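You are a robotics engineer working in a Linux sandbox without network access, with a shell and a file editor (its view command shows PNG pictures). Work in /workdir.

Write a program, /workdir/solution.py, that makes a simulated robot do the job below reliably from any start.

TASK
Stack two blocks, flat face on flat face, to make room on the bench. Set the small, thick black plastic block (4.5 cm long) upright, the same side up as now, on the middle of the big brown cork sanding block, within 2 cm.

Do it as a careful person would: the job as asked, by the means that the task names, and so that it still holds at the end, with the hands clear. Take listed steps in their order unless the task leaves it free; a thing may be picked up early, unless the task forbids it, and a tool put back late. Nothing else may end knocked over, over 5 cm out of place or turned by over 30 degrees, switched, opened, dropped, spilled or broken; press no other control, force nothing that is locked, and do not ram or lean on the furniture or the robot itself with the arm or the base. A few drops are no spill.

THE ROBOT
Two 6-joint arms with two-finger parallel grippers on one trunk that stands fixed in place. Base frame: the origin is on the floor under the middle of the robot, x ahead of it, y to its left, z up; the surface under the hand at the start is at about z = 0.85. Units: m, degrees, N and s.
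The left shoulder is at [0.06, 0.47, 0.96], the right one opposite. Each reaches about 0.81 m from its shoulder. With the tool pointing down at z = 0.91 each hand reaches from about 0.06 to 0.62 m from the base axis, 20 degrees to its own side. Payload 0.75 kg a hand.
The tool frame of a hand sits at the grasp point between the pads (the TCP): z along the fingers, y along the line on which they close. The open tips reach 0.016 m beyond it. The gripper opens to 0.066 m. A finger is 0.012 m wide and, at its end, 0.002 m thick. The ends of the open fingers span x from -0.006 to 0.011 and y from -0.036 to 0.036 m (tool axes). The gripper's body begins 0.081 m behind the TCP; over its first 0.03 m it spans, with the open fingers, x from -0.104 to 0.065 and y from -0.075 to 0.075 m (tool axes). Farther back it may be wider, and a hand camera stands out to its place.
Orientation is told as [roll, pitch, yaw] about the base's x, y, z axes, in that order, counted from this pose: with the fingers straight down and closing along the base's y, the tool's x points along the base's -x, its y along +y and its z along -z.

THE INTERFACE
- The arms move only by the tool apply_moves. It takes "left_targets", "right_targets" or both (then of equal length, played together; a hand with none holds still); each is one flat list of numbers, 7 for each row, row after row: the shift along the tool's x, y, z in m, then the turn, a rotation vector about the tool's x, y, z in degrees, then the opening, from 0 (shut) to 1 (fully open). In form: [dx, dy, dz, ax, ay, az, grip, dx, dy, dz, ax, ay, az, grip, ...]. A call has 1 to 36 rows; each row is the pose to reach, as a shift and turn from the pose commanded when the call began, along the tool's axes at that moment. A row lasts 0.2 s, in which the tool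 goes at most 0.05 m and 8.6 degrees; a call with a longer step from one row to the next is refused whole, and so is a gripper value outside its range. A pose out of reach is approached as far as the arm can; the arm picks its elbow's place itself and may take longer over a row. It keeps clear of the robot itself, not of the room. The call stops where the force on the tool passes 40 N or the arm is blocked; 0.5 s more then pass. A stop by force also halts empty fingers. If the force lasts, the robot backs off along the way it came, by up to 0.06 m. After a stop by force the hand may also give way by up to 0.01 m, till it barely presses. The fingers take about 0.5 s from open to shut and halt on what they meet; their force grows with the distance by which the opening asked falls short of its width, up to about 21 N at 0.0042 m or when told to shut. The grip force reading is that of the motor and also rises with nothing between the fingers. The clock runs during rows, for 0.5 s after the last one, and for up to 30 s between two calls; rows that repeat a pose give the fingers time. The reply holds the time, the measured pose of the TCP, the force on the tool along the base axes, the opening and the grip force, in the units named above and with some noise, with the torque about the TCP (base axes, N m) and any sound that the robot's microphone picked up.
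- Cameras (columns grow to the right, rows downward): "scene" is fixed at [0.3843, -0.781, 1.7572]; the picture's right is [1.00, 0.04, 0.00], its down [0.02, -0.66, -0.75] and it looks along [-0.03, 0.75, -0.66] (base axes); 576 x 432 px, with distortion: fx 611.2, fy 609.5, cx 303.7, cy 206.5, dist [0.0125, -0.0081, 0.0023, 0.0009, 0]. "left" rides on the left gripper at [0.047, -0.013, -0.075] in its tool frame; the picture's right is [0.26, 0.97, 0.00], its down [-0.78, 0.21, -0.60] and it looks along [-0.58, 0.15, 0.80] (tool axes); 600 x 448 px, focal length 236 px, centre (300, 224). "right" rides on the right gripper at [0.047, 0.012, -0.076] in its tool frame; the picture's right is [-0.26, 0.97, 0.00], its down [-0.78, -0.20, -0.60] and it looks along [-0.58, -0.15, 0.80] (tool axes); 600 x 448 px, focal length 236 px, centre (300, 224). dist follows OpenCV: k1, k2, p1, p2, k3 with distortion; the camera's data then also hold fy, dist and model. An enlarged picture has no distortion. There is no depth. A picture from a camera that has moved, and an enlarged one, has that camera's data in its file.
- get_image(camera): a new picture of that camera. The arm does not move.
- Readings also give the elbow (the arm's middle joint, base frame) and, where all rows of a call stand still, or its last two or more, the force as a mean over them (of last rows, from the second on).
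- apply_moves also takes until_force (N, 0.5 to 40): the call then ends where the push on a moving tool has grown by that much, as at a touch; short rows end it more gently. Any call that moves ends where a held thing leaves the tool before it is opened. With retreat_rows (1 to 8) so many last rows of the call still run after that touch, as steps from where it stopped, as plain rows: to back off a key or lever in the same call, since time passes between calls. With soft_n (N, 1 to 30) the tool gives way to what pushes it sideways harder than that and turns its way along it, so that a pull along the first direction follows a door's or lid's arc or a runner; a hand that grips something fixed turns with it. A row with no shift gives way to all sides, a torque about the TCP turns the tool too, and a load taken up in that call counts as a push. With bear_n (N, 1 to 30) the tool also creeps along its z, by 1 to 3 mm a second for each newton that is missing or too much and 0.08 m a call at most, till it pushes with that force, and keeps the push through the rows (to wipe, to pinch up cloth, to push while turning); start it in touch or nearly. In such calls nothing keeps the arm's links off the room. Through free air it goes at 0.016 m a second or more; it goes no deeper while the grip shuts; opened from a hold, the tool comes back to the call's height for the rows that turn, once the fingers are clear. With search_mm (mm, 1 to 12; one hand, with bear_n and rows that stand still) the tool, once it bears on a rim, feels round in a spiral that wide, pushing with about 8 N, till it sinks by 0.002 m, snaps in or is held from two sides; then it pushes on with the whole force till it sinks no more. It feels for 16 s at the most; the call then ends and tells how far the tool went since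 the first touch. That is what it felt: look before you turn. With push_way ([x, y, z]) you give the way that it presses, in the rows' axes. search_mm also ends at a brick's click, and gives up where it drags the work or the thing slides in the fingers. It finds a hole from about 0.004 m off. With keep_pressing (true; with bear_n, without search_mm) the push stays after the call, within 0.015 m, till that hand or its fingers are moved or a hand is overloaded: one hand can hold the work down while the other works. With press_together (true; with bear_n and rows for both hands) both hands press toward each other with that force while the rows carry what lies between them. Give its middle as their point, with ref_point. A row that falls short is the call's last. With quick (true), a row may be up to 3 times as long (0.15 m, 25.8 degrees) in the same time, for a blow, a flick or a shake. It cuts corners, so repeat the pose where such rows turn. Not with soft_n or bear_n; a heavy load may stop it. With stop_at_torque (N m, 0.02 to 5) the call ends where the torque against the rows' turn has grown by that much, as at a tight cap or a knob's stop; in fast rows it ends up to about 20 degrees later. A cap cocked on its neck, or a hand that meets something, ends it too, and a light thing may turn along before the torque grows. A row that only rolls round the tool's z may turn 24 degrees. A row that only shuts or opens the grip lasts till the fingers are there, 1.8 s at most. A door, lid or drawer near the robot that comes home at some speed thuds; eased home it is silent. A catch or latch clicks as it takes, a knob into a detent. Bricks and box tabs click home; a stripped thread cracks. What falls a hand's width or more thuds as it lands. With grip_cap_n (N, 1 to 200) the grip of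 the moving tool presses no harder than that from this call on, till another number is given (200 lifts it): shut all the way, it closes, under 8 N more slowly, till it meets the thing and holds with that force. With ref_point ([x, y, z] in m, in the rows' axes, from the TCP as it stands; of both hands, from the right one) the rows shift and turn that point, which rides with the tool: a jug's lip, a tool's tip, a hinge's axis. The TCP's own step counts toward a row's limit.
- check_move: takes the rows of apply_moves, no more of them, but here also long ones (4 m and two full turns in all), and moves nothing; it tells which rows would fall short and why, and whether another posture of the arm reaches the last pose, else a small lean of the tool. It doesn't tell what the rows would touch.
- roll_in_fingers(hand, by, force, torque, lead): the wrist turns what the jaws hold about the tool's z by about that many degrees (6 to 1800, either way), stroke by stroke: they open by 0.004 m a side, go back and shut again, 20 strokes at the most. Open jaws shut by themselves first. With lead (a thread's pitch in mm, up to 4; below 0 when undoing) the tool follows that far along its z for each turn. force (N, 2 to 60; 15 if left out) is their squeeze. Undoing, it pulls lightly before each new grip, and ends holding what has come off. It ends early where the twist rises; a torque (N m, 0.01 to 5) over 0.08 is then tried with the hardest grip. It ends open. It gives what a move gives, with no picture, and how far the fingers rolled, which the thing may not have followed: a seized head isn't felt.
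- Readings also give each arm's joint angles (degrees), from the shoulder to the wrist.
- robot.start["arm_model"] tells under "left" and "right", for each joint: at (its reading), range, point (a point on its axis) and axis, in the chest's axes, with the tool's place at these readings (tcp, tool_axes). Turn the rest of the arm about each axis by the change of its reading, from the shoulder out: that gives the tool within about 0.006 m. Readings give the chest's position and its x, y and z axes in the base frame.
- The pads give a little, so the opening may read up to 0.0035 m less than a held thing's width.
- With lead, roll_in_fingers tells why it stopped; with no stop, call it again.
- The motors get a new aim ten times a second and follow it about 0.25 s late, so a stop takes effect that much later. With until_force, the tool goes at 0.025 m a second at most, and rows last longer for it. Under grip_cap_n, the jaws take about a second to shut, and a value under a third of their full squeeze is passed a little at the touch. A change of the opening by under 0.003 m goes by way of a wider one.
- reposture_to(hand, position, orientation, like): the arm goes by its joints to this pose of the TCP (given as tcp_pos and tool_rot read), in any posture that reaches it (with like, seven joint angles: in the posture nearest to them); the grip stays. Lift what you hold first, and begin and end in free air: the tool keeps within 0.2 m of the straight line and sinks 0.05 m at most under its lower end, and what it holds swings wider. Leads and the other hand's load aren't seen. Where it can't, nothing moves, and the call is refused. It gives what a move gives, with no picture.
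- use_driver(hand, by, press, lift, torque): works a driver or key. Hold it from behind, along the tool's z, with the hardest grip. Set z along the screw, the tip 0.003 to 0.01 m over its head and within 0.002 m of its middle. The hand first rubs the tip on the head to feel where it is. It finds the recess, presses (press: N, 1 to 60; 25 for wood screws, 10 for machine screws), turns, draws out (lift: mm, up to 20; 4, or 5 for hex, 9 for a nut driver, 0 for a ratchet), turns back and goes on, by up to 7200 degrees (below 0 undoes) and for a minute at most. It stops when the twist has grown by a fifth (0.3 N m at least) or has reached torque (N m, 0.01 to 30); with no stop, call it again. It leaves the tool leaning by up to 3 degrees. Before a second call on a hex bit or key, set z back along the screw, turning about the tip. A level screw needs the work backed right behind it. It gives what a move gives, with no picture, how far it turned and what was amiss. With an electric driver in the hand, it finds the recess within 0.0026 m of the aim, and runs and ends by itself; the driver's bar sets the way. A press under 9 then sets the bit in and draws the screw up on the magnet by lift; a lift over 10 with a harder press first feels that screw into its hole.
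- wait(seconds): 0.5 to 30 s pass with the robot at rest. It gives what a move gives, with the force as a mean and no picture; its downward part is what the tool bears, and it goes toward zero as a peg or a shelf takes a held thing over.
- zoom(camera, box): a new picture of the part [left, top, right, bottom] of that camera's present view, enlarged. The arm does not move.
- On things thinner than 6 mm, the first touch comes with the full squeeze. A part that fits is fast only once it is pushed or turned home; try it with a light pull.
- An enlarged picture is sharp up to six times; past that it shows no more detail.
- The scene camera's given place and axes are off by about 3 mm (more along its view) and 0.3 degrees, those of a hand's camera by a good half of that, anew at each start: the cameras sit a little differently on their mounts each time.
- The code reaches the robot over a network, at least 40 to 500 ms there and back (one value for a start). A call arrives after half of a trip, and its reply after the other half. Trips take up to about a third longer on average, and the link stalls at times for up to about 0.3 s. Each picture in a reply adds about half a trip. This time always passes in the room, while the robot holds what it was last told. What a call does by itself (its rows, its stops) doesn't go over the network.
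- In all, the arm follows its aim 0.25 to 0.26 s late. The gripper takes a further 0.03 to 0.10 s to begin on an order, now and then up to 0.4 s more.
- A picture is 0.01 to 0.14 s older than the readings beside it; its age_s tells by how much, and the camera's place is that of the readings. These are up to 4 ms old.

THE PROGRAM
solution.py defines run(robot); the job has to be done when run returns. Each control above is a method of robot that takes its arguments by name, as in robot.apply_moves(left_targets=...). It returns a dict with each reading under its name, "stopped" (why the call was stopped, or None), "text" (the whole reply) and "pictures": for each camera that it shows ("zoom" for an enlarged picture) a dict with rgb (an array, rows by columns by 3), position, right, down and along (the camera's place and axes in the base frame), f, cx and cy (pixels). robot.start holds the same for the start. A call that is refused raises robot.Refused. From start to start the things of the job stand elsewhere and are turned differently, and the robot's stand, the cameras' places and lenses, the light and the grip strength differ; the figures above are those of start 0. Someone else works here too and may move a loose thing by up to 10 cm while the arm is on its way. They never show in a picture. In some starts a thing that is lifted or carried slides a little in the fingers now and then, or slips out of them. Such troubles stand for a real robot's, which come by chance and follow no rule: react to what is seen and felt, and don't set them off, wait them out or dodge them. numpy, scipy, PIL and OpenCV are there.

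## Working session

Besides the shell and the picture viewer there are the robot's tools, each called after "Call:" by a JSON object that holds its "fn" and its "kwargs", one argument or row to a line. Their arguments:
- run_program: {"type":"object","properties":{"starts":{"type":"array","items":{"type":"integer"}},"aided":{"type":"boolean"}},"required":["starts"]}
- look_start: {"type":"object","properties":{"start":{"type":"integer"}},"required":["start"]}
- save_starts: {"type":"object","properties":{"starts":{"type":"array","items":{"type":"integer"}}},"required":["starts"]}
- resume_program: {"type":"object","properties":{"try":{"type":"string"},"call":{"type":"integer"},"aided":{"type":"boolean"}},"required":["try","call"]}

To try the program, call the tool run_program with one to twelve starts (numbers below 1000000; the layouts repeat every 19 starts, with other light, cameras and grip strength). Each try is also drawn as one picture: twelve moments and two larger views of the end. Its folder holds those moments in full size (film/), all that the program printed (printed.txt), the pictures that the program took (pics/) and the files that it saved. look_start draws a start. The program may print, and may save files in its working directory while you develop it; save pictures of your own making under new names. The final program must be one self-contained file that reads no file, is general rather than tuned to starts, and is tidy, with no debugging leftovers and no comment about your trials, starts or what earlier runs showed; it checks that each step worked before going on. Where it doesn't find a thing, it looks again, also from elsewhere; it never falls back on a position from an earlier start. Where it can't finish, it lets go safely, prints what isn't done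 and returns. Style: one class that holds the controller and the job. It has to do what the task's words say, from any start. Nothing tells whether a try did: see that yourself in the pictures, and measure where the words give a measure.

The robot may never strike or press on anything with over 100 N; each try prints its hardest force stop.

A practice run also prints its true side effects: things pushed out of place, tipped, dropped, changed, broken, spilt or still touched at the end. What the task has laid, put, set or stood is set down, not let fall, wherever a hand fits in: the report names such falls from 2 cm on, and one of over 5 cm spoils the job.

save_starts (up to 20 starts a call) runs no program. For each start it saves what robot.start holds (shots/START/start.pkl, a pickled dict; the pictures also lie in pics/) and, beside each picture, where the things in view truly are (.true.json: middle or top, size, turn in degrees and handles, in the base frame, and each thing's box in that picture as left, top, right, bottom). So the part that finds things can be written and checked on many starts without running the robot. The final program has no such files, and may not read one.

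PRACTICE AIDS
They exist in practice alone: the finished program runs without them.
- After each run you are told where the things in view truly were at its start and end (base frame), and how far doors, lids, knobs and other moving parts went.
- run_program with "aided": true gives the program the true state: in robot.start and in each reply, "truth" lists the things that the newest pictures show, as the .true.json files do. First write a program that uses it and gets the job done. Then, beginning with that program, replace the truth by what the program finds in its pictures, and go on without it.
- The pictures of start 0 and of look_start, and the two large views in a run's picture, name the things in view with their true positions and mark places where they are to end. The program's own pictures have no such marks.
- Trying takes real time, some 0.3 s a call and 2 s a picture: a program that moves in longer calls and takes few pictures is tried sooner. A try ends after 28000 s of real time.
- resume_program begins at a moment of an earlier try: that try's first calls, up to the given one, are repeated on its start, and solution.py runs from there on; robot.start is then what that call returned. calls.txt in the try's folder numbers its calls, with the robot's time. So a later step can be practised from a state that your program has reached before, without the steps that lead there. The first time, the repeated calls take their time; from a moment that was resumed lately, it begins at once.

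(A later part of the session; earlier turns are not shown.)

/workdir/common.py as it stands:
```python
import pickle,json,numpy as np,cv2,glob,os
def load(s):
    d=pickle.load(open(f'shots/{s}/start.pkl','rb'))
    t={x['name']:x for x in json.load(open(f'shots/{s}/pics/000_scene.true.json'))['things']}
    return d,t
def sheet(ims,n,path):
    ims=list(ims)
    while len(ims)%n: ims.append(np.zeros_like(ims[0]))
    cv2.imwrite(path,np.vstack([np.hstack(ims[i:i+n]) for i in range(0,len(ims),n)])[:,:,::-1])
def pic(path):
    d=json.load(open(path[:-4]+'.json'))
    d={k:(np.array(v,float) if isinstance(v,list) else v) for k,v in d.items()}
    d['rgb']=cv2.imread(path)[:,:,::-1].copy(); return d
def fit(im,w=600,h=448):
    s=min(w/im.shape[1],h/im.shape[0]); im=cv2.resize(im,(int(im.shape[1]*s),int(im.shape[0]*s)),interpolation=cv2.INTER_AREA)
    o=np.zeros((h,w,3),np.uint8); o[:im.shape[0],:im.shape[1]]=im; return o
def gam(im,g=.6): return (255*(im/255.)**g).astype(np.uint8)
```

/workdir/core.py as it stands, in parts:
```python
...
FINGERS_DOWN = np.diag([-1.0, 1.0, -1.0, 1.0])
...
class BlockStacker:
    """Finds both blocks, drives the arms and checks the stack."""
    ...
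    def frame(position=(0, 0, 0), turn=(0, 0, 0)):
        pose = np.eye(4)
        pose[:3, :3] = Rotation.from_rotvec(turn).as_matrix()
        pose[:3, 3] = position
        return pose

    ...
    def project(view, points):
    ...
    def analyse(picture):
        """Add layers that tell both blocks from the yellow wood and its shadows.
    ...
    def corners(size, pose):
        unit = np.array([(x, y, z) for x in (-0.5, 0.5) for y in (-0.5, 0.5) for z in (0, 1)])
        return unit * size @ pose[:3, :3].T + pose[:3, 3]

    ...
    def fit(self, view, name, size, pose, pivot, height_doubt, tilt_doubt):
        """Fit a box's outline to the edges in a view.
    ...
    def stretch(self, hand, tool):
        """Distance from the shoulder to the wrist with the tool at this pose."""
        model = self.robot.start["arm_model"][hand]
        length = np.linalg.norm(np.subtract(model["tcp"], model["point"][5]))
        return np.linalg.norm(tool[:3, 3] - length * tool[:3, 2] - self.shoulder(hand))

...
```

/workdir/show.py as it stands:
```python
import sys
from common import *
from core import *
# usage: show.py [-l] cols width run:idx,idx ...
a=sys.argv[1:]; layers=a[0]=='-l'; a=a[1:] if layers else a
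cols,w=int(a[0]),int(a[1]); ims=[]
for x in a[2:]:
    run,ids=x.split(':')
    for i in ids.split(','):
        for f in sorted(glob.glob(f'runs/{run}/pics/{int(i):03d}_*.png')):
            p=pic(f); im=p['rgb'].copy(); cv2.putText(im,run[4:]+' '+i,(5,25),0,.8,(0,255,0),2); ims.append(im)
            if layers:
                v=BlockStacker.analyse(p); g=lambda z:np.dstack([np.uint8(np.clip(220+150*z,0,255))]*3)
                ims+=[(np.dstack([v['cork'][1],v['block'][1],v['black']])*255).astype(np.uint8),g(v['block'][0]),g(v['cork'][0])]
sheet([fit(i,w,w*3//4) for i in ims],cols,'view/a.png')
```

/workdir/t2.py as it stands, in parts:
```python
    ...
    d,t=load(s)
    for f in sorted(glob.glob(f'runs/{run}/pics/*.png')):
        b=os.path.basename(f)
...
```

```bash
cd /workdir && cat runs/005_start1/trace.txt | cut -c1-220; cat runs/005_start1/printed.txt
```

```text
    TRUTH droop block ([0.439, -0.037, 0.858], -90.0, 0)
    TRUTH sanding block ([0.454, 0.053, 0.865], 58.0, 0)
4.4  steer l at [259.2 270.0 1083.1|-0.1 -0.1 -0.3] err [-0.9 -0.2  3.1] F [10.5, -11.0, 6.2] gap 66.1/0
6.1  steer l at [249.2 380.4 1093.9|-0.5 -0.6 -0.2] err [-1.2 -1.   3.9] F [9.3, -6.2, 6.8] gap 66.1/0
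8.4  steer r at [260.4 -269.8 1083.7|0.2 -0.3 -0.0] err [0.5 0.  3.7] F [8.4, 10.1, 5.5] gap 66.0/0
10.2  steer r at [246.7 -382.0 1094.1|0.6 -0.9 -0.1] err [-3.5 -0.9  4.1] F [8.4, 5.6, 8.1] gap 66.0/0
   pic 0 scene
   pic 1 scene
10.2   fit cork ([455.6 53.5 850.0|-0.0 -0.0 58.5] 0.966 0.000)
10.2 find_in_scene cork -> [455.6 53.5 850.0|-0.0 -0.0 58.5]
   pic 2 scene
10.2   fit block ([440.4 -36.4 850.0|-0.0 0.0 0.2] 0.800 0.200)
   pic 3 scene
10.2   fit block ([451.1 -25.9 850.0|-0.0 -0.0 90.0] 0.369 0.182)
   pic 4 scene
10.2   fit block ([439.5 265.6 850.0|0.0 -0.0 -178.4] 0.467 0.035)
   pic 5 scene
10.2   fit block ([240.5 297.2 850.0|0.0 0.0 89.6] 0.266 0.476)
10.2 find_in_scene block -> [440.4 -36.4 850.0|-0.0 0.0 0.2]
10.2 stack_offset  -> inf
10.2 plan  -> {cost=1.777 hand=left site=[440.4 -36.4 850.0|-0.0 -0.0 -89.8] tilt=0.436 width=0.045 opening=0.066 goal=[455.6 53.5 880.0|0.0 0.0 -89.8] on_cork=True}
16.4  steer l at [260.5 270.4 1080.8|0.0 -0.4 0.3] err [0.4 0.2 0.8] F [-7.8, 9.3, -6.3] gap 66.1/0
22.2  steer l at [440.7 6.0 947.3|-0.1 -24.8 -89.8] err [ 0.4  2.2 -1.3] F [0.5, -0.4, 4.9] gap 66.1/0
   pic 6 left
22.2   fit block ([442.4 -42.1 855.4|-0.2 -1.0 0.2] 0.846 0.066)
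22.2   fit block ([442.4 -42.0 855.4|0.3 1.1 -179.7] 0.846 0.066)
22.2   fit block ([430.9 -48.2 840.2|-0.3 -3.8 88.0] 0.531 0.238)
22.2   fit block ([431.0 -50.0 838.7|3.2 -4.4 84.9] 0.602 0.232)
22.2   fit block ([442.4 -42.1 855.4|-0.6 -1.0 0.3] 0.846 0.066)
22.2 find_by_hand left block -> [442.4 -42.1 855.4|-0.6 -1.0 0.3]
22.2 sight_block left -> [442.4 -42.1 855.4|1.0 -0.6 -89.7]
24.2  steer l at [440.8 -18.8 911.2|0.8 -25.1 -90.3] err [-0.5  1.  -3. ] F [-18.3, 20.6, -1.0] gap 66.1/0
   pic 7 left
24.2   fit block ([442.7 -39.1 855.5|1.5 -1.4 0.6] 0.806 0.089)
24.2   fit block ([442.7 -39.1 855.5|-1.7 1.4 -179.5] 0.806 0.089)
24.2   fit block ([431.2 -42.7 844.1|-0.1 -2.7 87.9] 0.507 0.237)
24.2   fit block ([431.2 -42.8 844.1|-0.1 -3.4 87.8] 0.526 0.234)
24.2   fit block ([444.3 -38.3 853.5|-1.0 0.5 148.2] 0.586 0.140)
24.2 find_by_hand left block -> [442.7 -39.1 855.5|1.5 -1.4 0.6]
24.2 sight_block left -> [442.7 -39.1 855.5|1.4 1.5 -89.4]
26.1  set_fingers l at [441.1 -19.3 911.5|0.9 -25.2 -90.3] err  F [-16.1, 18.4, -0.1] gap 66.1/0
27.5  steer l at [441.9 -31.0 895.2|1.4 -23.3 -90.0] err [-0.   0.5 -1.2] F [-21.8, 24.4, -2.7] gap 66.1/0
29.0  steer l at [441.7 -38.8 882.7|1.9 -23.5 -90.4] err [-0.6 -1.3  1.1] F [-14.2, 17.3, 0.9] gap 66.1/0
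30.1  steer l at [442.5 -39.5 879.7|2.2 -23.6 -90.3] err [ 0.8 -0.7 -0.5] F [7.2, -7.9, 5.1] gap 66.1/0
31.2  steer l at [442.8 -39.9 878.0|2.2 -23.6 -90.4] err [ 1.1 -1.1  0.3] F [0.9, 0.0, 5.4] gap 66.1/0
32.3  steer l at [442.7 -39.9 875.7|2.3 -23.7 -90.5] err [ 1.  -1.1  0.5] F [5.5, -6.0, 5.9] gap 66.1/0
33.5  steer l at [442.5 -39.5 872.1|2.1 -23.6 -90.4] err [ 0.8 -0.7 -0.6] F [-1.0, 2.0, 6.8] gap 66.1/0
34.5  steer l at [442.7 -39.6 872.0|2.1 -23.8 -90.4] err [ 1.  -0.8  1.8] F [18.4, -17.4, 13.6] gap 66.1/0
35.7  steer l at [442.8 -39.5 872.0|2.1 -24.0 -90.4] err [ 1.1 -0.7  4.3] F [16.3, -14.5, 15.3] gap 66.1/0
36.6 touch_down left -> True
    TRUTH droop block ([0.442, -0.037, 0.858], -90.0, 0)
38.6  set_fingers l at [442.4 -39.6 872.2|2.1 -24.0 -90.4] err  F [-11.1, 12.3, -0.5] gap 44.0/33
38.6 pick  -> [443.0 -41.4 855.1|1.9 1.0 -89.5]
    TRUTH droop block ([0.442, -0.035, 0.865], -89.0, 1)
40.1  steer l at [442.5 -38.3 879.2|1.7 -23.4 -89.9] err [ 0.1  1.3 -6. ] F [-7.1, 8.5, -7.4] gap 44.0/33
    TRUTH droop block ([0.442, -0.037, 0.868], -90.0, 0)
41.2  steer l at [442.4 -39.9 881.7|1.9 -23.8 -90.3] err [ 0.  -0.3 -3.5] F [-10.0, 10.2, -7.7] gap 44.0/33
    TRUTH droop block ([0.442, -0.038, 0.867], -90.0, 0)
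42.3  steer l at [442.5 -40.7 881.7|1.9 -24.0 -90.3] err [ 0.1 -1.1 -3.5] F [23.2, -25.7, 0.4] gap 44.0/33
    TRUTH droop block ([0.442, -0.035, 0.895], -90.0, 1)
43.8  steer l at [442.1 -38.5 909.0|1.7 -23.3 -90.4] err [-0.3  1.1 -6.2] F [-3.2, 3.6, -11.1] gap 44.0/33
STOPPED stopped in row 2 (left hand): the force on the tool passed its limit at 40 N (the readings are from after the stop); the commanded pose is now the measured one
EXTRA {'stops so far': '1, the hardest at 40 N'}
    TRUTH droop block ([0.443, -0.037, 0.899], -89.0, 0)
45.2 steer RAISED the left arm stopped: stopped in row 2 (left hand): the force on the tool passed its limit at 40 N (the readings are from after the stop); the commanded pose is now the measured one
45.2 carry RAISED the left arm stopped: stopped in row 2 (left hand): the force on the tool passed its limit at 40 N (the readings are from after the stop); the commanded pose is now the measured one
EXTRA {'stops so far': '1, the hardest at 40 N'}
    TRUTH droop block ([0.444, -0.038, 0.898], -89.0, 0)
46.3  steer l at [443.5 -40.8 912.3|2.5 -24.2 -90.3] err [ 0.8 -1.1  1.3] F [13.2, -15.8, 4.7] gap 44.0/32
EXTRA {'stops so far': '1, the hardest at 40 N'}
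    TRUTH droop block ([0.444, -0.038, 0.897], -89.0, 1)
47.4  steer l at [443.9 -41.0 911.1|2.5 -24.2 -90.3] err [ 1.2 -1.3  2.6] F [13.1, -14.0, 5.1] gap 44.0/33
EXTRA {'stops so far': '1, the hardest at 40 N'}
    TRUTH droop block ([0.444, -0.038, 0.896], -89.0, 1)
48.5  steer l at [444.1 -41.2 910.9|2.6 -24.3 -90.4] err [ 1.4 -1.5  4.9] F [11.2, -12.5, 5.5] gap 44.0/33
EXTRA {'stops so far': '1, the hardest at 40 N'}
    TRUTH droop block ([0.445, -0.039, 0.897], -89.0, 1)
49.4 touch_down left -> True
EXTRA {'stops so far': '1, the hardest at 40 N'}
    TRUTH droop block ([0.45, -0.036, 0.858], -87.0, 0)
51.1  set_fingers l at [444.3 -42.2 911.5|2.8 -24.5 -90.4] err  F [10.4, -11.3, 0.5] gap 53.1/0
EXTRA {'stops so far': '1, the hardest at 40 N'}
53.2  steer l at [441.6 -26.3 984.2|3.6 -25.8 -90.4] err [ 1.2  0.1 15.4] F [-0.9, 0.6, -9.1] gap 53.1/0
EXTRA {'stops so far': '1, the hardest at 40 N'}
54.8  steer l at [436.5 -16.5 1019.1|4.8 -26.8 -90.6] err [1.9 0.7 9.1] F [22.6, -25.4, 6.4] gap 65.8/0
EXTRA {'stops so far': '1, the hardest at 40 N'}
55.7 recover  -> None
EXTRA {'stops so far': '1, the hardest at 40 N'}
60.3  steer l at [259.6 270.6 1084.0|-1.0 -0.9 -0.3] err [-0.5  0.4  4. ] F [9.3, -10.3, 5.6] gap 65.8/0
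EXTRA {'stops so far': '1, the hardest at 40 N'}
62.0  steer l at [248.3 382.5 1094.0|-0.8 -1.3 0.1] err [-2.1  1.1  4. ] F [10.7, -5.8, 6.2] gap 65.8/0
   pic 8 scene
   pic 9 scene
62.0   fit cork ([455.6 53.5 850.0|-0.0 -0.0 58.5] 0.977 0.000)
62.0 find_in_scene cork -> [455.6 53.5 850.0|-0.0 -0.0 58.5]
   pic 10 scene
62.0   fit block ([450.8 -35.4 850.0|-0.0 0.0 3.1] 0.765 0.201)
   pic 11 scene
62.0   fit block ([439.5 265.6 850.0|0.0 -0.0 -178.4] 0.461 0.035)
   pic 12 scene
62.0   fit block ([240.5 297.0 850.0|0.0 0.0 88.8] 0.246 0.513)
   pic 13 scene
62.0   fit block ([240.5 231.5 850.0|-0.0 -0.0 90.0] 0.357 0.629)
62.0 find_in_scene block -> [450.8 -35.4 850.0|-0.0 0.0 3.1]
62.0 stack_offset  -> inf
62.0 plan  -> {cost=2.203 hand=left site=[450.8 -35.4 850.0|-0.0 -0.0 -86.9] tilt=0.524 width=0.045 opening=0.066 goal=[455.6 53.5 880.0|0.0 -0.0 -86.9] on_cork=True}
EXTRA {'stops so far': '1, the hardest at 40 N'}
68.5  steer l at [256.6 271.4 1076.5|0.0 -0.1 -0.3] err [-3.5  1.2 -3.5] F [-8.1, 6.7, -5.7] gap 65.8/0
EXTRA {'stops so far': '1, the hardest at 40 N'}
EXTRA {'stops so far': '1, the hardest at 40 N'}
74.1  steer l at [448.4 12.9 943.2|0.1 -30.1 -87.0] err [ 0.2  0.9 -1.6] F [4.8, -3.5, 6.5] gap 65.8/0
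   pic 14 left
74.1   fit block ([454.3 -39.3 856.5|0.3 -1.5 3.6] 0.756 0.000)
74.1   fit block ([454.3 -39.3 856.5|-0.2 -1.5 3.6] 0.756 0.000)
74.1   fit block ([448.4 -57.9 842.9|-2.2 -0.7 147.0] 0.442 0.039)
74.1   fit block ([454.3 -39.3 856.5|-0.3 -1.5 3.7] 0.756 0.000)
74.1   fit block ([455.9 -38.3 853.1|-1.0 1.6 144.1] 0.386 0.196)
74.1 find_by_hand left block -> [454.3 -39.3 856.5|-0.3 -1.5 3.7]
74.1 sight_block left -> [454.3 -39.3 856.5|1.5 -0.3 -86.4]
EXTRA {'stops so far': '1, the hardest at 40 N'}
76.1  steer l at [447.6 -9.9 909.8|1.0 -29.6 -87.1] err [-3.5  2.5 -5.4] F [-17.5, 19.4, -1.2] gap 65.8/0
   pic 15 left
76.1   fit block ([454.0 -37.1 856.0|0.3 -1.5 4.3] 0.732 0.000)
76.1   fit block ([454.0 -37.1 856.0|-0.4 1.5 -175.8] 0.732 0.000)
76.1   fit block ([447.7 -52.1 847.2|-2.8 -0.8 147.2] 0.435 0.027)
76.1   fit block ([455.2 -40.2 853.8|-0.6 -0.9 3.7] 0.684 0.047)
76.1   fit block ([453.8 -40.3 853.8|-0.2 -1.2 4.0] 0.699 0.059)
76.1 find_by_hand left block -> None
76.1 sight_block RAISED the block is no longer where it was
76.1 pick RAISED the block is no longer where it was
EXTRA {'stops so far': '1, the hardest at 40 N'}
78.6  steer l at [447.9 4.1 959.3|1.0 -29.2 -86.8] err [ 1.6 -0.8 -6.6] F [-2.0, 0.6, -8.7] gap 65.8/0
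EXTRA {'stops so far': '1, the hardest at 40 N'}
80.3  steer l at [450.2 5.1 1007.4|1.0 -28.8 -86.5] err [ 2.3  1.  -2.6] F [-22.5, 20.5, -9.9] gap 65.8/0
EXTRA {'stops so far': '1, the hardest at 40 N'}
81.3 recover  -> None
EXTRA {'stops so far': '1, the hardest at 40 N'}
85.7  steer l at [260.7 272.5 1088.8|-1.2 -1.4 -0.1] err [0.6 2.3 8.8] F [11.1, -10.6, 5.9] gap 65.8/0
EXTRA {'stops so far': '1, the hardest at 40 N'}
87.4  steer l at [248.9 380.0 1097.7|-1.1 -1.8 0.4] err [-1.5 -1.4  7.7] F [9.9, -6.0, 7.0] gap 65.8/0
   pic 16 scene
   pic 17 scene
87.4   fit cork ([455.6 53.5 850.0|-0.0 -0.0 58.5] 0.977 0.000)
87.4 find_in_scene cork -> [455.6 53.5 850.0|-0.0 -0.0 58.5]
   pic 18 scene
87.4   fit block ([450.8 -35.4 850.0|-0.0 0.0 3.1] 0.765 0.201)
   pic 19 scene
87.4   fit block ([439.5 265.6 850.0|0.0 -0.0 -178.4] 0.467 0.047)
   pic 20 scene
87.4   fit block ([240.6 296.9 850.0|0.0 0.0 88.8] 0.246 0.519)
   pic 21 scene
87.4   fit block ([240.5 231.5 850.0|-0.0 -0.0 90.0] 0.357 0.629)
87.4 find_in_scene block -> [450.8 -35.4 850.0|-0.0 0.0 3.1]
87.4 stack_offset  -> inf
87.4 plan  -> {cost=2.203 hand=left site=[450.8 -35.4 850.0|-0.0 -0.0 -86.9] tilt=0.524 width=0.045 opening=0.066 goal=[455.6 53.5 880.0|0.0 0.0 -86.9] on_cork=True}
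EXTRA {'stops so far': '1, the hardest at 40 N'}
93.8  steer l at [258.4 268.6 1080.3|0.0 -0.1 -0.2] err [-1.7 -1.6  0.3] F [-8.3, 9.7, -8.6] gap 65.8/0
EXTRA {'stops so far': '1, the hardest at 40 N'}
EXTRA {'stops so far': '1, the hardest at 40 N'}
99.6  steer l at [451.5 13.1 943.7|0.1 -30.1 -86.7] err [ 3.3  1.1 -1.1] F [-1.7, -0.2, 4.2] gap 65.8/0
   pic 22 left
99.6   fit block ([454.1 -39.4 856.4|1.0 -1.3 3.6] 0.777 0.000)
99.6   fit block ([454.1 -39.5 856.4|0.5 -1.3 3.6] 0.778 0.000)
99.6   fit block ([448.0 -59.2 841.8|-2.3 -1.0 147.3] 0.403 0.040)
99.6   fit block ([454.1 -39.4 856.4|0.4 -1.3 3.6] 0.800 0.000)
99.6   fit block ([443.7 -57.4 848.6|-0.6 -0.3 93.3] 0.325 0.140)
99.6 find_by_hand left block -> [454.1 -39.4 856.4|0.4 -1.3 3.6]
99.6 sight_block left -> [454.1 -39.4 856.4|1.3 0.4 -86.4]
EXTRA {'stops so far': '1, the hardest at 40 N'}
101.5  steer l at [450.0 -13.1 913.0|1.2 -29.2 -87.4] err [-1.1  0.1 -2.4] F [-17.1, 19.0, -0.9] gap 65.8/0
   pic 23 left
101.5   fit block ([453.5 -37.2 856.0|1.2 -1.2 3.5] 0.755 0.000)
101.5   fit block ([453.5 -37.2 856.0|1.2 -1.2 3.5] 0.755 0.000)
101.5   fit block ([448.4 -47.2 851.2|-1.7 -1.6 146.6] 0.428 0.065)
101.5   fit block ([453.5 -37.3 855.9|0.8 -1.1 3.6] 0.755 0.000)
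101.5 find_by_hand left block -> [453.5 -37.3 855.9|0.8 -1.1 3.6]
101.5 sight_block left -> [453.5 -37.3 855.9|1.1 0.8 -86.4]
EXTRA {'stops so far': '1, the hardest at 40 N'}
103.2  set_fingers l at [450.2 -13.5 913.3|1.3 -29.3 -87.5] err  F [-14.9, 16.3, 0.1] gap 65.8/0
EXTRA {'stops so far': '1, the hardest at 40 N'}
104.5  steer l at [452.3 -26.7 896.2|1.3 -29.0 -87.1] err [0.  1.1 0.3] F [-19.2, 20.3, -0.5] gap 65.8/0
EXTRA {'stops so far': '1, the hardest at 40 N'}
106.0  steer l at [452.3 -35.6 882.2|1.4 -29.0 -87.1] err [-0.7 -0.6  0.4] F [-18.5, 20.7, 0.0] gap 65.8/0
EXTRA {'stops so far': '1, the hardest at 40 N'}
107.1  steer l at [452.7 -35.5 877.6|1.5 -28.9 -87.1] err [ 0.4  0.1 -2.1] F [-21.0, 21.5, -2.4] gap 65.8/0
EXTRA {'stops so far': '1, the hardest at 40 N'}
108.2  steer l at [452.7 -35.7 877.2|1.4 -28.9 -87.0] err [ 0.4 -0.1  0. ] F [-0.4, 0.6, 4.5] gap 65.8/0
EXTRA {'stops so far': '1, the hardest at 40 N'}
109.3  steer l at [453.2 -36.2 877.0|1.5 -29.1 -87.0] err [ 0.9 -0.6  2.3] F [1.9, -1.1, 5.1] gap 65.8/0
EXTRA {'stops so far': '1, the hardest at 40 N'}
110.4  steer l at [453.2 -36.4 873.7|1.5 -29.1 -87.0] err [ 0.9 -0.8  1.5] F [2.5, -1.5, 5.8] gap 65.8/0
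EXTRA {'stops so far': '1, the hardest at 40 N'}
111.5  steer l at [453.6 -37.1 872.7|1.6 -29.3 -87.1] err [ 1.3 -1.5  3. ] F [4.9, -4.7, 6.3] gap 65.8/0
EXTRA {'stops so far': '1, the hardest at 40 N'}
112.7  steer l at [453.9 -37.1 872.5|1.4 -29.5 -87.0] err [ 1.6 -1.5  5.3] F [9.6, -8.5, 11.5] gap 65.8/0
EXTRA {'stops so far': '1, the hardest at 40 N'}
113.6 touch_down left -> True
EXTRA {'stops so far': '1, the hardest at 40 N'}
    TRUTH droop block ([0.453, -0.036, 0.858], -86.0, 0)
115.1  set_fingers l at [454.4 -37.7 872.5|1.6 -29.8 -86.8] err  F [0.4, -0.4, 2.0] gap 43.7/33
115.1 pick  -> [455.0 -40.1 855.6|1.4 0.2 -86.0]
EXTRA {'stops so far': '1, the hardest at 40 N'}
    TRUTH droop block ([0.452, -0.034, 0.862], -87.0, 1)
116.6  steer l at [452.9 -36.2 877.1|1.2 -29.2 -86.9] err [-1.5  1.5 -8.4] F [-1.6, 2.0, -9.2] gap 43.7/33
EXTRA {'stops so far': '1, the hardest at 40 N'}
    TRUTH droop block ([0.453, -0.035, 0.871], -86.0, 0)
117.7  steer l at [454.2 -36.9 885.5|1.6 -29.5 -86.7] err [-0.2  0.8 -0. ] F [-2.7, 2.9, -8.1] gap 43.7/33
EXTRA {'stops so far': '1, the hardest at 40 N'}
    TRUTH droop block ([0.454, -0.038, 0.875], -86.0, 1)
118.8  steer l at [455.8 -39.9 889.7|2.1 -30.3 -87.0] err [ 1.4 -2.2  4.2] F [-11.1, 11.5, -3.6] gap 43.7/33
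EXTRA {'stops so far': '1, the hardest at 40 N'}
    TRUTH droop block ([0.454, -0.035, 0.901], -86.0, 0)
120.3  steer l at [455.3 -37.5 916.0|1.8 -29.9 -86.7] err [0.9 0.2 0.5] F [-3.9, 3.7, -9.3] gap 43.7/33
EXTRA {'stops so far': '1, the hardest at 40 N'}
    TRUTH droop block ([0.46, 0.054, 0.901], -86.0, 1)
122.2  steer l at [461.4 52.3 916.0|2.1 -30.2 -86.5] err [2.2 1.1 0.5] F [21.0, -16.6, -0.7] gap 43.7/33
122.2 carry  -> [459.8 48.8 885.6|1.4 0.2 -86.0]
   pic 24 left
122.2   fit cork ([458.4 52.9 854.7|-0.5 -0.2 59.4] 0.515 0.350)
122.2   fit cork ([458.5 52.9 854.7|-0.5 -0.2 59.4] 0.515 0.350)
122.2   fit cork ([458.4 53.0 854.8|-0.6 -0.2 59.5] 0.515 0.350)
122.2   fit cork ([458.5 52.9 854.7|-0.6 0.2 59.2] 0.515 0.350)
122.2   fit cork ([384.9 -41.0 847.2|-0.3 1.8 173.1] 0.196 0.324)
122.2 find_by_hand left cork -> [458.5 52.9 854.7|-0.5 -0.2 59.4]
EXTRA {'stops so far': '1, the hardest at 40 N'}
    TRUTH droop block ([0.458, 0.056, 0.902], -87.0, 0)
123.9  steer l at [459.3 54.9 917.4|1.9 -30.0 -87.0] err [ 1.7 -0.5  2.8] F [18.4, -17.2, -3.8] gap 43.7/33
   pic 25 left
123.9   fit cork ([458.6 52.3 854.4|-0.8 -0.6 59.2] 0.515 0.339)
123.9   fit cork ([458.6 52.3 854.5|-0.8 -0.6 59.2] 0.515 0.339)
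123.9   fit cork ([458.4 52.4 855.1|-0.6 -0.3 59.5] 0.527 0.350)
123.9   fit cork ([458.8 52.0 854.2|-1.3 -0.3 59.1] 0.503 0.339)
123.9   fit cork ([494.4 -12.0 859.5|0.8 1.4 167.1] 0.095 0.512)
123.9 find_by_hand left cork -> [458.4 52.4 855.1|-0.6 -0.3 59.5]
123.9 centre_on_cork  -> [458.0 52.4 885.1|1.4 0.2 -86.0]
EXTRA {'stops so far': '1, the hardest at 40 N'}
    TRUTH droop block ([0.456, 0.057, 0.898], -87.0, 0)
125.8  steer l at [458.0 55.3 912.3|1.6 -29.9 -86.8] err [0.6 0.5 3.3] F [4.6, -2.6, 5.9] gap 43.7/33
EXTRA {'stops so far': '1, the hardest at 40 N'}
    TRUTH droop block ([0.456, 0.056, 0.896], -87.0, 0)
126.8  steer l at [457.7 54.2 910.0|1.6 -29.9 -86.8] err [-0.3 -1.1  0.2] F [4.2, -1.7, 6.3] gap 43.7/33
EXTRA {'stops so far': '1, the hardest at 40 N'}
    TRUTH droop block ([0.455, 0.056, 0.892], -87.0, 0)
127.9  steer l at [456.4 54.5 907.0|1.5 -29.9 -86.9] err [-1.6 -0.8 -0.3] F [2.4, -1.3, 5.5] gap 43.7/33
EXTRA {'stops so far': '1, the hardest at 40 N'}
    TRUTH droop block ([0.455, 0.056, 0.89], -87.0, 0)
129.1  steer l at [456.6 54.4 905.0|1.6 -30.0 -86.9] err [-1.4 -0.9  0.2] F [4.5, -3.2, 6.4] gap 43.7/33
EXTRA {'stops so far': '1, the hardest at 40 N'}
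    TRUTH droop block ([0.455, 0.055, 0.888], -87.0, 1)
130.1  steer l at [457.1 54.0 902.6|1.6 -30.0 -86.9] err [-0.9 -1.3  0.3] F [3.4, -2.5, 6.5] gap 43.7/34
EXTRA {'stops so far': '1, the hardest at 40 N'}
131.2  steer l at [457.6 53.4 902.5|1.8 -30.3 -86.9] err [-0.4 -1.9  2.7] F [9.6, -5.8, 10.8] gap 43.7/33
EXTRA {'stops so far': '1, the hardest at 40 N'}
    TRUTH droop block ([0.456, 0.054, 0.888], -87.0, 1)
132.3  steer l at [457.8 52.9 902.5|1.9 -30.5 -86.9] err [-0.2 -2.4  5.2] F [10.1, -5.8, 12.4] gap 43.7/33
EXTRA {'stops so far': '1, the hardest at 40 N'}
133.2 touch_down left -> True
EXTRA {'stops so far': '1, the hardest at 40 N'}
    TRUTH droop block ([0.456, 0.054, 0.888], -87.0, 0)
134.8  set_fingers l at [457.4 51.9 902.5|2.0 -30.6 -87.0] err  F [7.3, -3.6, 3.2] gap 52.8/0
EXTRA {'stops so far': '1, the hardest at 40 N'}
136.9  steer l at [456.2 66.9 958.0|1.9 -30.6 -87.0] err [ 0.6 -0.2 -0.3] F [5.3, -3.8, -6.5] gap 52.8/0
136.9 set_down  -> None
EXTRA {'stops so far': '1, the hardest at 40 N'}
141.7  steer l at [258.6 271.2 1087.8|-1.3 -1.3 -0.1] err [-1.5  1.   7.8] F [9.6, -10.7, 6.8] gap 65.8/0
EXTRA {'stops so far': '1, the hardest at 40 N'}
143.4  steer l at [250.6 382.8 1096.4|-1.0 -1.9 0.0] err [0.2 1.4 6.4] F [11.2, -6.8, 7.7] gap 65.8/0
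   pic 26 scene
   pic 27 scene
143.4   fit cork ([455.7 53.1 850.0|-0.0 -0.0 58.4] 0.958 0.021)
143.4 find_in_scene cork -> [455.7 53.1 850.0|-0.0 -0.0 58.4]
   pic 28 scene
143.4   fit block ([456.4 54.5 880.0|-0.0 -0.0 -176.6] 1.000 0.000)
143.4 find_in_scene block -> [456.4 54.5 880.0|-0.0 -0.0 -176.6]
143.4 stack_offset  -> 0.001
143.4 stack_offset  -> 0.001
Starting over: the left arm stopped: stopped in row 2 (left hand): the force on the tool passed its limit at 40 N (the readings are from after the stop); the commanded pose is now the measured one.
Starting over: the block is no longer where it was.
Done: the block lies 1 mm from the cork's middle.
```

```bash
cd /workdir && cat > an1.py <<'E'
import re,glob,pickle,sys
import numpy as np
from core import *
rows=[]
for run in sorted(glob.glob('runs/00[45]_start*')):
    s=int(run.split('start')[1])
    st=pickle.load(open(f'shots/{s%19}/start.pkl','rb'))
    class R: start=st
    b=BlockStacker(R)
    for l in open(run+'/trace.txt'):
        m=re.match(r'([\d.]+)  steer (\w) at \[(.*?)\|(.*?)\] err \[(.*?)\] F \[(.*?)\]',l)
        if not m: continue
        h={'l':'left','r':'right'}[m[2]]
        p=np.array(m[3].split(),float)/1000; r=np.array(m[4].split(),float)
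        T=b.frame(p,Rotation.from_euler('xyz',r,degrees=True).as_rotvec())@FINGERS_DOWN
        F=np.array(m[6].split(','),float)
        rows.append((s,b.stretch(h,T),np.linalg.norm(F)))
rows=np.array(rows)
for s in np.unique(rows[:,0]):
    r=rows[rows[:,0]==s]
    print(int(s),' '.join('%.2f:%2.0f'%(lo,r[(r[:,1]>=lo)&(r[:,1]<hi),2].max(initial=0)) for lo,hi in zip([0,.45,.5,.53,.55,.56,.57,.58,.59],[.45,.5,.53,.55,.56,.57,.58,.59,.61])))
m=st['arm_model']['left']; print(np.round(m['point'],3))
E
python an1.py; for s in 0 2 3 4 6 7 8; do echo == $s; grep -v -e EXTRA -e TRUTH runs/005_start$s/trace.txt | grep -B6 "touch_down" | sed -E 's/at \[[^ ]+ [^ ]+ ([^|]+)\|[^]]*\] err \[.* ([^ ]+) *\] F/z \1 e \2 F/' | cut -c1-80 | awk '{printf "%s|%s|%s  ", $5,$7,$11; if ($2=="touch_down") print ""}' ; done
```

```text
0 0.00:20 0.45:22 0.50:27 0.53:28 0.55: 9 0.56:32 0.57: 9 0.58:31 0.59: 0
1 0.00:16 0.45: 0 0.50:27 0.53: 9 0.55:26 0.56:30 0.57:33 0.58:35 0.59: 0
2 0.00:16 0.45:22 0.50:19 0.53:26 0.55:28 0.56:30 0.57:31 0.58: 0 0.59: 0
3 0.00:15 0.45:19 0.50: 9 0.53: 0 0.55: 7 0.56:29 0.57:29 0.58: 0 0.59: 0
4 0.00:17 0.45:14 0.50: 0 0.53:30 0.55:29 0.56:34 0.57:11 0.58: 0 0.59: 0
5 0.00:16 0.45:17 0.50: 0 0.53: 0 0.55:25 0.56:27 0.57:27 0.58: 0 0.59: 0
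6 0.00:15 0.45:22 0.50: 0 0.53:21 0.55: 0 0.56: 8 0.57: 0 0.58: 0 0.59: 0
7 0.00:15 0.45: 0 0.50:21 0.53:10 0.55: 0 0.56:23 0.57: 0 0.58: 0 0.59: 0
8 0.00:14 0.45:10 0.50: 0 0.53: 0 0.55:28 0.56:28 0.57:25 0.58: 0 0.59: 0
[[ 0.06   0.47  -0.048]
 [ 0.06   0.47   0.   ]
 [ 0.06   0.47   0.   ]
 [ 0.147  0.36   0.272]
 [ 0.271  0.203  0.271]
 [ 0.333  0.124  0.27 ]
 [ 0.332  0.125  0.166]]
== 0
888.5|-1.6|1.0]  875.4|-0.6|1.0]  871.0|-1.9|5.1]  870.6|0.2|5.9]  870.5|2.6|9.4]  870.4|5.|10.5]  True||  
||  875.5|-1.4|5.5]  874.2|-0.2|4.7]  872.4|0.5|7.0]  872.4|3.|9.5]  871.4|4.5|8.2]  871.3|6.9|10.4]  True||  
||  [397.6|898.2|1.0|F  886.4|-0.3|6.7]  871.1|-0.|6.5]  868.5|-0.1|6.8]  868.4|2.3|11.9]  868.3|4.7|16.2]  True||  
||  172.6|0.6|  908.3|6.1|12.8]  906.0|0.2|11.2]  904.9|1.6|12.3]  904.0|3.2|13.4]  903.9|5.6|15.8]  True||  
== 2
[524.6|846.4|-3.2|  [512.9|903.2|-4.8|F  887.9|0.4|5.9]  868.8|-3.5|5.5]  868.6|2.3|12.6]  868.6|4.8|14.9]  True||  
||  880.6|-1.1|-3.2]  -7.0|-3.0|  872.7|-3.|6.5]  870.2|-0.|6.5]  869.9|2.2|10.9]  869.7|4.5|14.3]  True||  
||  874.1|-1.8|0.4]  874.2|2.6|5.2]  872.9|3.8|5.2]  869.7|3.1|6.5]  868.3|4.2|11.1]  868.2|6.6|13.1]  True||  
||  907.1|1.2|6.4]  904.4|1.|6.1]  901.6|0.7|6.2]  898.9|0.5|6.0]  898.0|2.1|6.9]  897.7|4.3|11.5]  True||  
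== 3
873.8|0.2|5.8]  871.7|0.4|5.0]  868.1|-0.7|5.5]  867.1|0.8|7.7]  867.0|3.2|11.7]  866.9|5.6|16.4]  True||  
||  873.5|-0.5|2.2]  871.4|0.4|5.3]  867.8|-0.7|3.9]  867.3|1.3|10.4]  867.3|3.8|13.5]  867.3|6.3|15.8]  True||  
||  874.3|1.5|0.6]  873.3|1.5|4.3]  871.2|1.9|5.0]  867.7|0.9|4.9]  866.7|2.4|5.4]  866.4|4.6|10.1]  True||  
||  906.0|2.4|4.6]  904.5|1.|5.5]  902.1|1.1|6.3]  899.4|0.9|5.0]  897.7|1.7|6.9]  897.8|4.3|8.3]  True||  
== 4
894.3|0.2|5.9]  878.3|-1.4|3.5]  875.0|-0.8|6.0]  874.0|0.7|6.4]  872.5|1.7|8.6]  872.5|4.2|10.5]  True||  
||  882.9|-2.6|-2.0]  885.1|-0.4|-2.1]  17.8|-7.0|  876.6|-2.9|2.0]  876.2|2.1|6.5]  876.3|4.7|6.8]  True||  
||  883.6|-2.4|5.7]  871.4|0.2|6.7]  866.9|-2.|7.6]  866.9|0.5|8.8]  866.9|3.|9.7]  866.8|5.4|13.4]  True||  
||  208.3|-3.4|  ->|179.8|  178.9|-2.6|  899.0|-0.9|8.7]  898.5|2.|11.2]  898.6|4.6|12.4]  True||  
== 6
[292.3|843.4|4.7|  [290.4|898.2|3.2|F  883.2|-1.1|0.2]  865.6|-3.4|5.7]  864.9|1.8|10.7]  864.8|4.2|14.7]  True||  
||  ->|124.3|  127.4|-6.4|  899.7|0.7|6.3]  896.9|-0.3|5.4]  896.7|2.|9.5]  896.6|4.4|15.4]  True||  
== 7
[424.2|846.3|-1.4|  [401.0|902.7|-2.0|F  887.5|1.2|6.4]  869.9|-2.3|4.7]  870.1|2.7|7.8]  869.7|4.8|9.6]  True||  
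||  60.3|-1.2|  ->|93.2|  93.5|-1.4|  902.5|1.2|9.5]  902.4|2.4|7.7]  902.0|4.5|10.6]  True||  
== 8
[329.3|901.5|-3.1|F  885.9|-0.|6.4]  870.0|-1.|3.9]  868.3|0.8|7.1]  867.6|2.6|8.6]  867.5|5.|12.5]  True||  
||  876.1|1.5|5.2]  873.8|0.2|5.1]  870.5|-0.6|4.2]  868.9|0.3|5.0]  867.9|1.8|8.7]  867.8|4.2|8.4]  True||  
||  873.0|0.|5.7]  871.3|0.8|5.4]  869.4|1.4|5.7]  866.4|0.9|7.5]  866.3|3.3|12.6]  866.3|5.8|15.2]  True||  
||  902.7|2.|3.1]  901.0|0.8|-0.3]  899.3|1.6|4.6]  897.2|2.|4.9]  896.0|3.3|11.3]  896.1|5.9|10.0]  True||  
```

```bash
cd /workdir && python show.py -l 4 400 005_start1:7,15 && cat common.py | head -60
```

```text
Traceback (most recent call last):
  File "/workdir/show.py", line 15, in <module>
    sheet([fit(i,w,w*3//4) for i in ims],cols,'view/a.png')
    ~~~~~^^^^^^^^^^^^^^^^^^^^^^^^^^^^^^^^^^^^^^^^^^^^^^^^^^
  File "/workdir/common.py", line 9, in sheet
    cv2.imwrite(path,np.vstack([np.hstack(ims[i:i+n]) for i in range(0,len(ims),n)])[:,:,::-1])
                     ~~~~~~~~~^^^^^^^^^^^^^^^^^^^^^^^^^^^^^^^^^^^^^^^^^^^^^^^^^^^^^^
ValueError: need at least one array to concatenate
```

View /workdir/view/a.png

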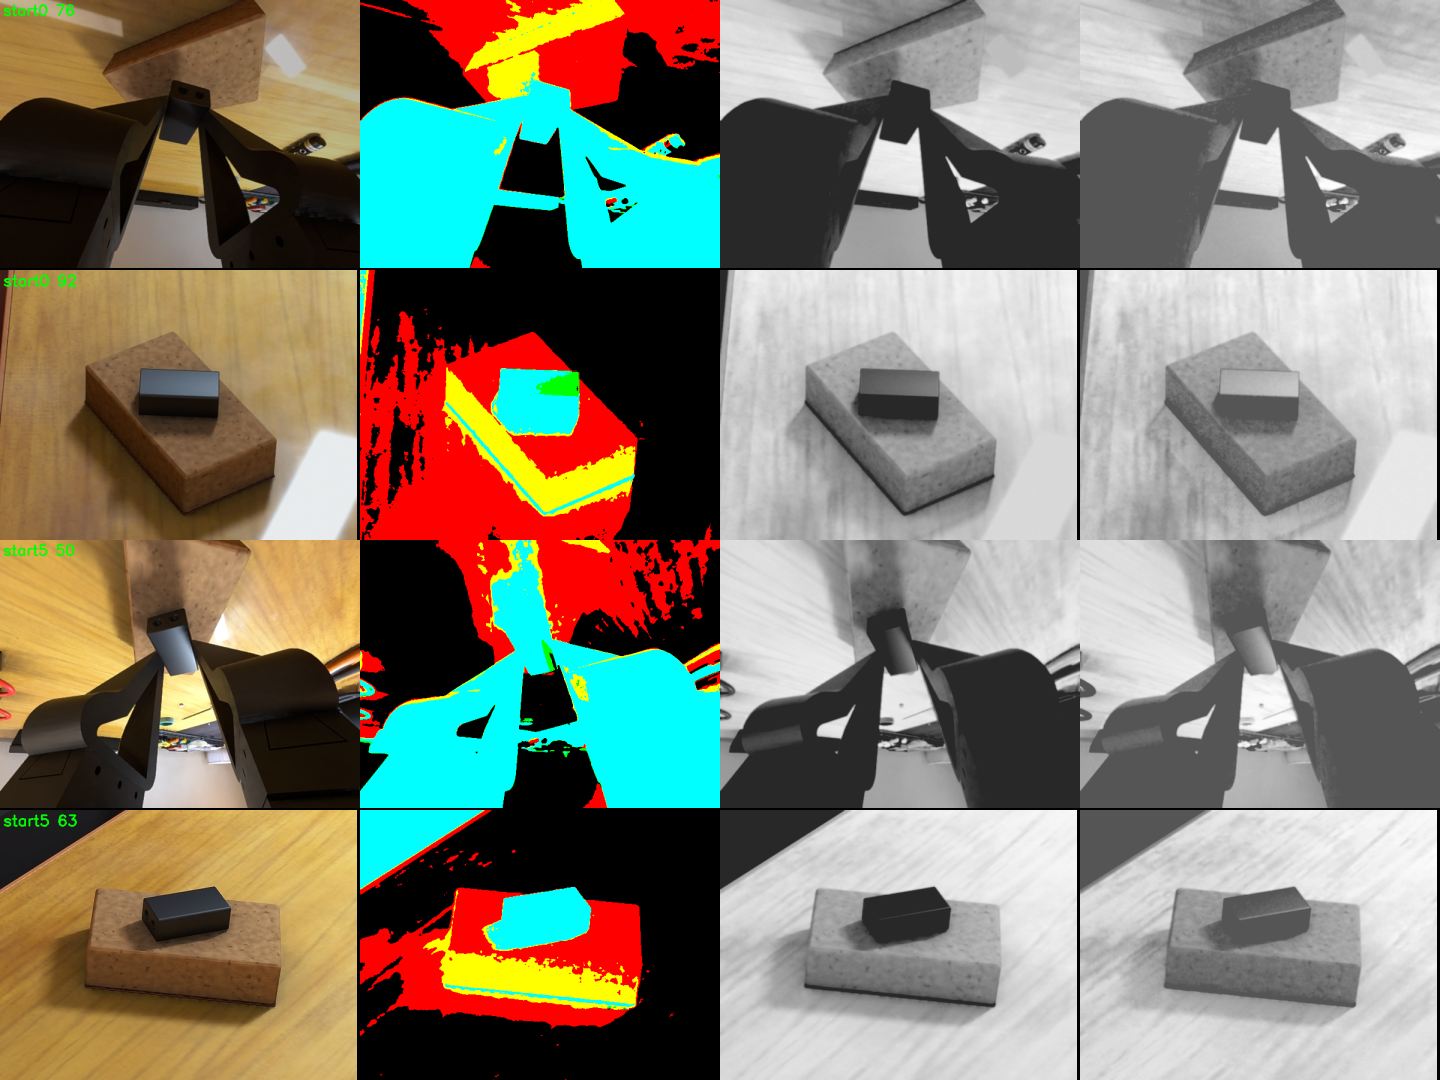

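```bash
cd /workdir && cat common.py; ls runs/005_start1/pics | head -20; cat > show.py <<'E'
import sys,pickle,os
from common import *
from core import *
# usage: show.py [-l] cols width run:picindex,picindex ...   (outlines of the accepted fits are drawn)
a=sys.argv[1:]; layers=a[0]=='-l'; a=a[1:] if layers else a
cols,w=int(a[0]),int(a[1]); ims=[]
def finds(run):
    out=[]
    if os.path.exists(f'runs/{run}/finds.pkl'):
        with open(f'runs/{run}/finds.pkl','rb') as f:
            while True:
                try: out.append(pickle.load(f))
                except EOFError: break
    return out
for x in a[2:]:
    run,ids=x.split(':')
    fs=[f for f in sorted(glob.glob(f'runs/{run}/pics/*.png')) if '/000_' not in f]
    F=finds(run)
    for i in (range(len(fs)) if ids=='all' else map(int,ids.split(','))):
        p=pic(fs[i]); im=p['rgb'].copy(); cv2.putText(im,run[4:]+' %d'%i,(5,25),0,.8,(0,255,0),2)
        ff=[d for d in F if d['name']=='fit' and d['a'][0]==('view',i%len(fs))]
        for nm in set(d['a'][1] for d in ff):
            d=max((d for d in ff if d['a'][1]==nm),key=lambda d:d['r'][1])
            px=np.transpose(BlockStacker.project(p,BlockStacker.corners(d['a'][2],d['r'][0])))
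            cv2.polylines(im,[cv2.convexHull(np.int32(px))],True,(0,255,0),1)
        ims.append(im)
        if layers:
            v=BlockStacker.analyse(p); g=lambda z:np.dstack([np.uint8(np.clip(220+150*z,0,255))]*3)
            ims+=[(np.dstack([v['cork'][1],v['block'][1],v['black']])*255).astype(np.uint8),g(v['block'][0]),g(v['cork'][0])]
sheet([fit(i,w,w*3//4) for i in ims],cols,'view/a.png')
E
python show.py -l 4 400 005_start1:7,15; grep -v EXTRA runs/005_start4/trace.txt | sed -n '/pick /,/set_down/p' | head -40 | cut -c1-150
```

```text
import pickle,json,numpy as np,cv2,glob,os
def load(s):
    d=pickle.load(open(f'shots/{s}/start.pkl','rb'))
    t={x['name']:x for x in json.load(open(f'shots/{s}/pics/000_scene.true.json'))['things']}
    return d,t
def sheet(ims,n,path):
    ims=list(ims)
    while len(ims)%n: ims.append(np.zeros_like(ims[0]))
    cv2.imwrite(path,np.vstack([np.hstack(ims[i:i+n]) for i in range(0,len(ims),n)])[:,:,::-1])
def pic(path):
    d=json.load(open(path[:-4]+'.json'))
    d={k:(np.array(v,float) if isinstance(v,list) else v) for k,v in d.items()}
    d['rgb']=cv2.imread(path)[:,:,::-1].copy(); return d
def fit(im,w=600,h=448):
    s=min(w/im.shape[1],h/im.shape[0]); im=cv2.resize(im,(int(im.shape[1]*s),int(im.shape[0]*s)),interpolation=cv2.INTER_AREA)
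    o=np.zeros((h,w,3),np.uint8); o[:im.shape[0],:im.shape[1]]=im; return o
def gam(im,g=.6): return (255*(im/255.)**g).astype(np.uint8)
000_left.json
000_left.png
000_right.json
000_right.png
000_scene.json
000_scene.png
008_scene.json
008_scene.png
009_zoom.json
009_zoom.png
010_zoom.json
010_zoom.png
011_zoom.json
011_zoom.png
012_zoom.json
012_zoom.png
013_zoom.json
013_zoom.png
019_left.json
019_left.png
31.2 pick  -> [412.8 -73.2 855.8|2.7 -7.0 1.2]
    TRUTH droop block ([0.416, -0.086, 0.866], -90.0, 1)
32.7  steer r at [408.8 -74.8 880.8|2.2 -26.6 0.4] err [-0.2 -0.7 -4.7] F [-0.7, -1.8, -9.5] gap 23.1/26
    TRUTH droop block ([0.426, 0.007, 0.865], -89.0, 2)
34.5  steer r at [417.2 17.1 882.9|3.2 -26.6 0.5] err [-3.   0.2 -2.6] F [-12.9, -23.7, -2.0] gap 23.1/26
    TRUTH droop block ([0.427, 0.007, 0.867], -89.0, 2)
35.5  steer r at [419.3 17.6 885.1|2.8 -26.8 0.3] err [-0.9  0.7 -0.4] F [-14.0, -24.8, -2.1] gap 23.1/26
35.5 carry  -> [423.9 17.8 855.8|2.7 -7.0 1.2]
    TRUTH droop block ([0.428, 0.005, 0.859], -89.0, 2)
36.8  steer r at [419.9 16.3 876.6|3.0 -27.1 0.2] err [-0.3 -0.6 -2.9] F [-7.7, -13.0, 2.0] gap 23.1/26
    TRUTH droop block ([0.429, 0.005, 0.859], -89.0, 1)
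37.8  steer r at [420.7 15.8 876.2|2.8 -27.3 0.2] err [ 0.8 -0.5  2.1] F [-2.1, -2.0, 6.5] gap 23.1/26
    TRUTH droop block ([0.43, 0.005, 0.858], -89.0, 1)
38.8  steer r at [421.3 16.2 876.3|2.9 -27.5 0.3] err [ 1.4 -0.1  4.7] F [-3.3, -3.1, 6.8] gap 23.1/26
    TRUTH droop block ([0.43, 0.005, 0.86], -89.0, 1)
39.7 touch_down right -> True
    TRUTH droop block ([0.43, 0.004, 0.858], -88.0, 0)
41.1  set_fingers r at [421.6 16.3 877.5|2.8 -27.5 0.4] err  F [-4.1, -7.5, 0.0] gap 32.2/0
43.1  steer r at [408.4 16.0 930.9|2.7 -27.5 0.6] err [ 0.6  1.3 -3.2] F [-0.7, -3.4, -10.1] gap 32.2/0
43.1 set_down  -> None
71.0 pick  -> [434.5 12.8 849.8|2.2 -2.6 1.4]
    TRUTH droop block ([0.43, 0.007, 0.865], -89.0, 0)
72.4  steer l at [431.8 12.5 873.4|2.9 -22.2 0.5] err [-0.2  0.4 -6.4] F [-2.9, 3.8, -7.1] gap 23.0/26
    TRUTH droop block ([0.428, 0.008, 0.864], -89.0, 1)
73.5  steer l at [430.5 14.3 872.1|3.4 -22.0 -0.0] err [-1.5  2.2 -7.7] F [18.4, -28.3, -1.2] gap 23.0/26
    TRUTH droop block ([0.43, 0.006, 0.871], -88.0, 1)
74.5  steer l at [432.0 11.7 879.4|2.0 -22.6 1.0] err [ 0.  -0.4 -0.4] F [-1.2, 2.3, -8.0] gap 23.0/26
    TRUTH droop block ([0.504, 0.087, 0.868], -89.0, 0)
76.6  steer l at [504.4 91.9 876.6|2.4 -22.2 0.6] err [-1.4 -0.1 -3.2] F [19.1, -22.8, -2.8] gap 23.0/26
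    TRUTH droop block ([0.505, 0.087, 0.9], -89.0, 0)
78.0  steer l at [505.9 92.3 908.1|2.6 -22.5 0.5] err [ 0.1  0.3 -1.7] F [-1.8, 2.7, -9.4] gap 23.0/26
    TRUTH droop block ([0.587, 0.178, 0.904], -89.0, 1)
80.0  steer l at [586.4 181.6 912.0|2.2 -22.7 0.5] err [-0.9  1.3  2.2] F [-22.7, 13.4, -2.0] gap 23.0/26
80.0 carry  -> [589.7 181.0 879.8|2.2 -2.6 1.4]
   pic 10 left
    TRUTH droop block ([0.587, 0.177, 0.904], -89.0, 1)
80.0   fit cork ([597.2 184.5 846.9|1.1 -2.7 23.9] 0.388 0.520)
80.0   fit cork ([597.2 184.3 846.9|1.1 -2.9 23.6] 0.355 0.491)
80.0   fit cork ([558.6 167.4 845.9|-1.6 1.7 -155.2] 0.439 0.548)
80.0   fit cork ([632.6 199.0 848.5|1.1 -3.3 22.1] 0.189 0.329)
```

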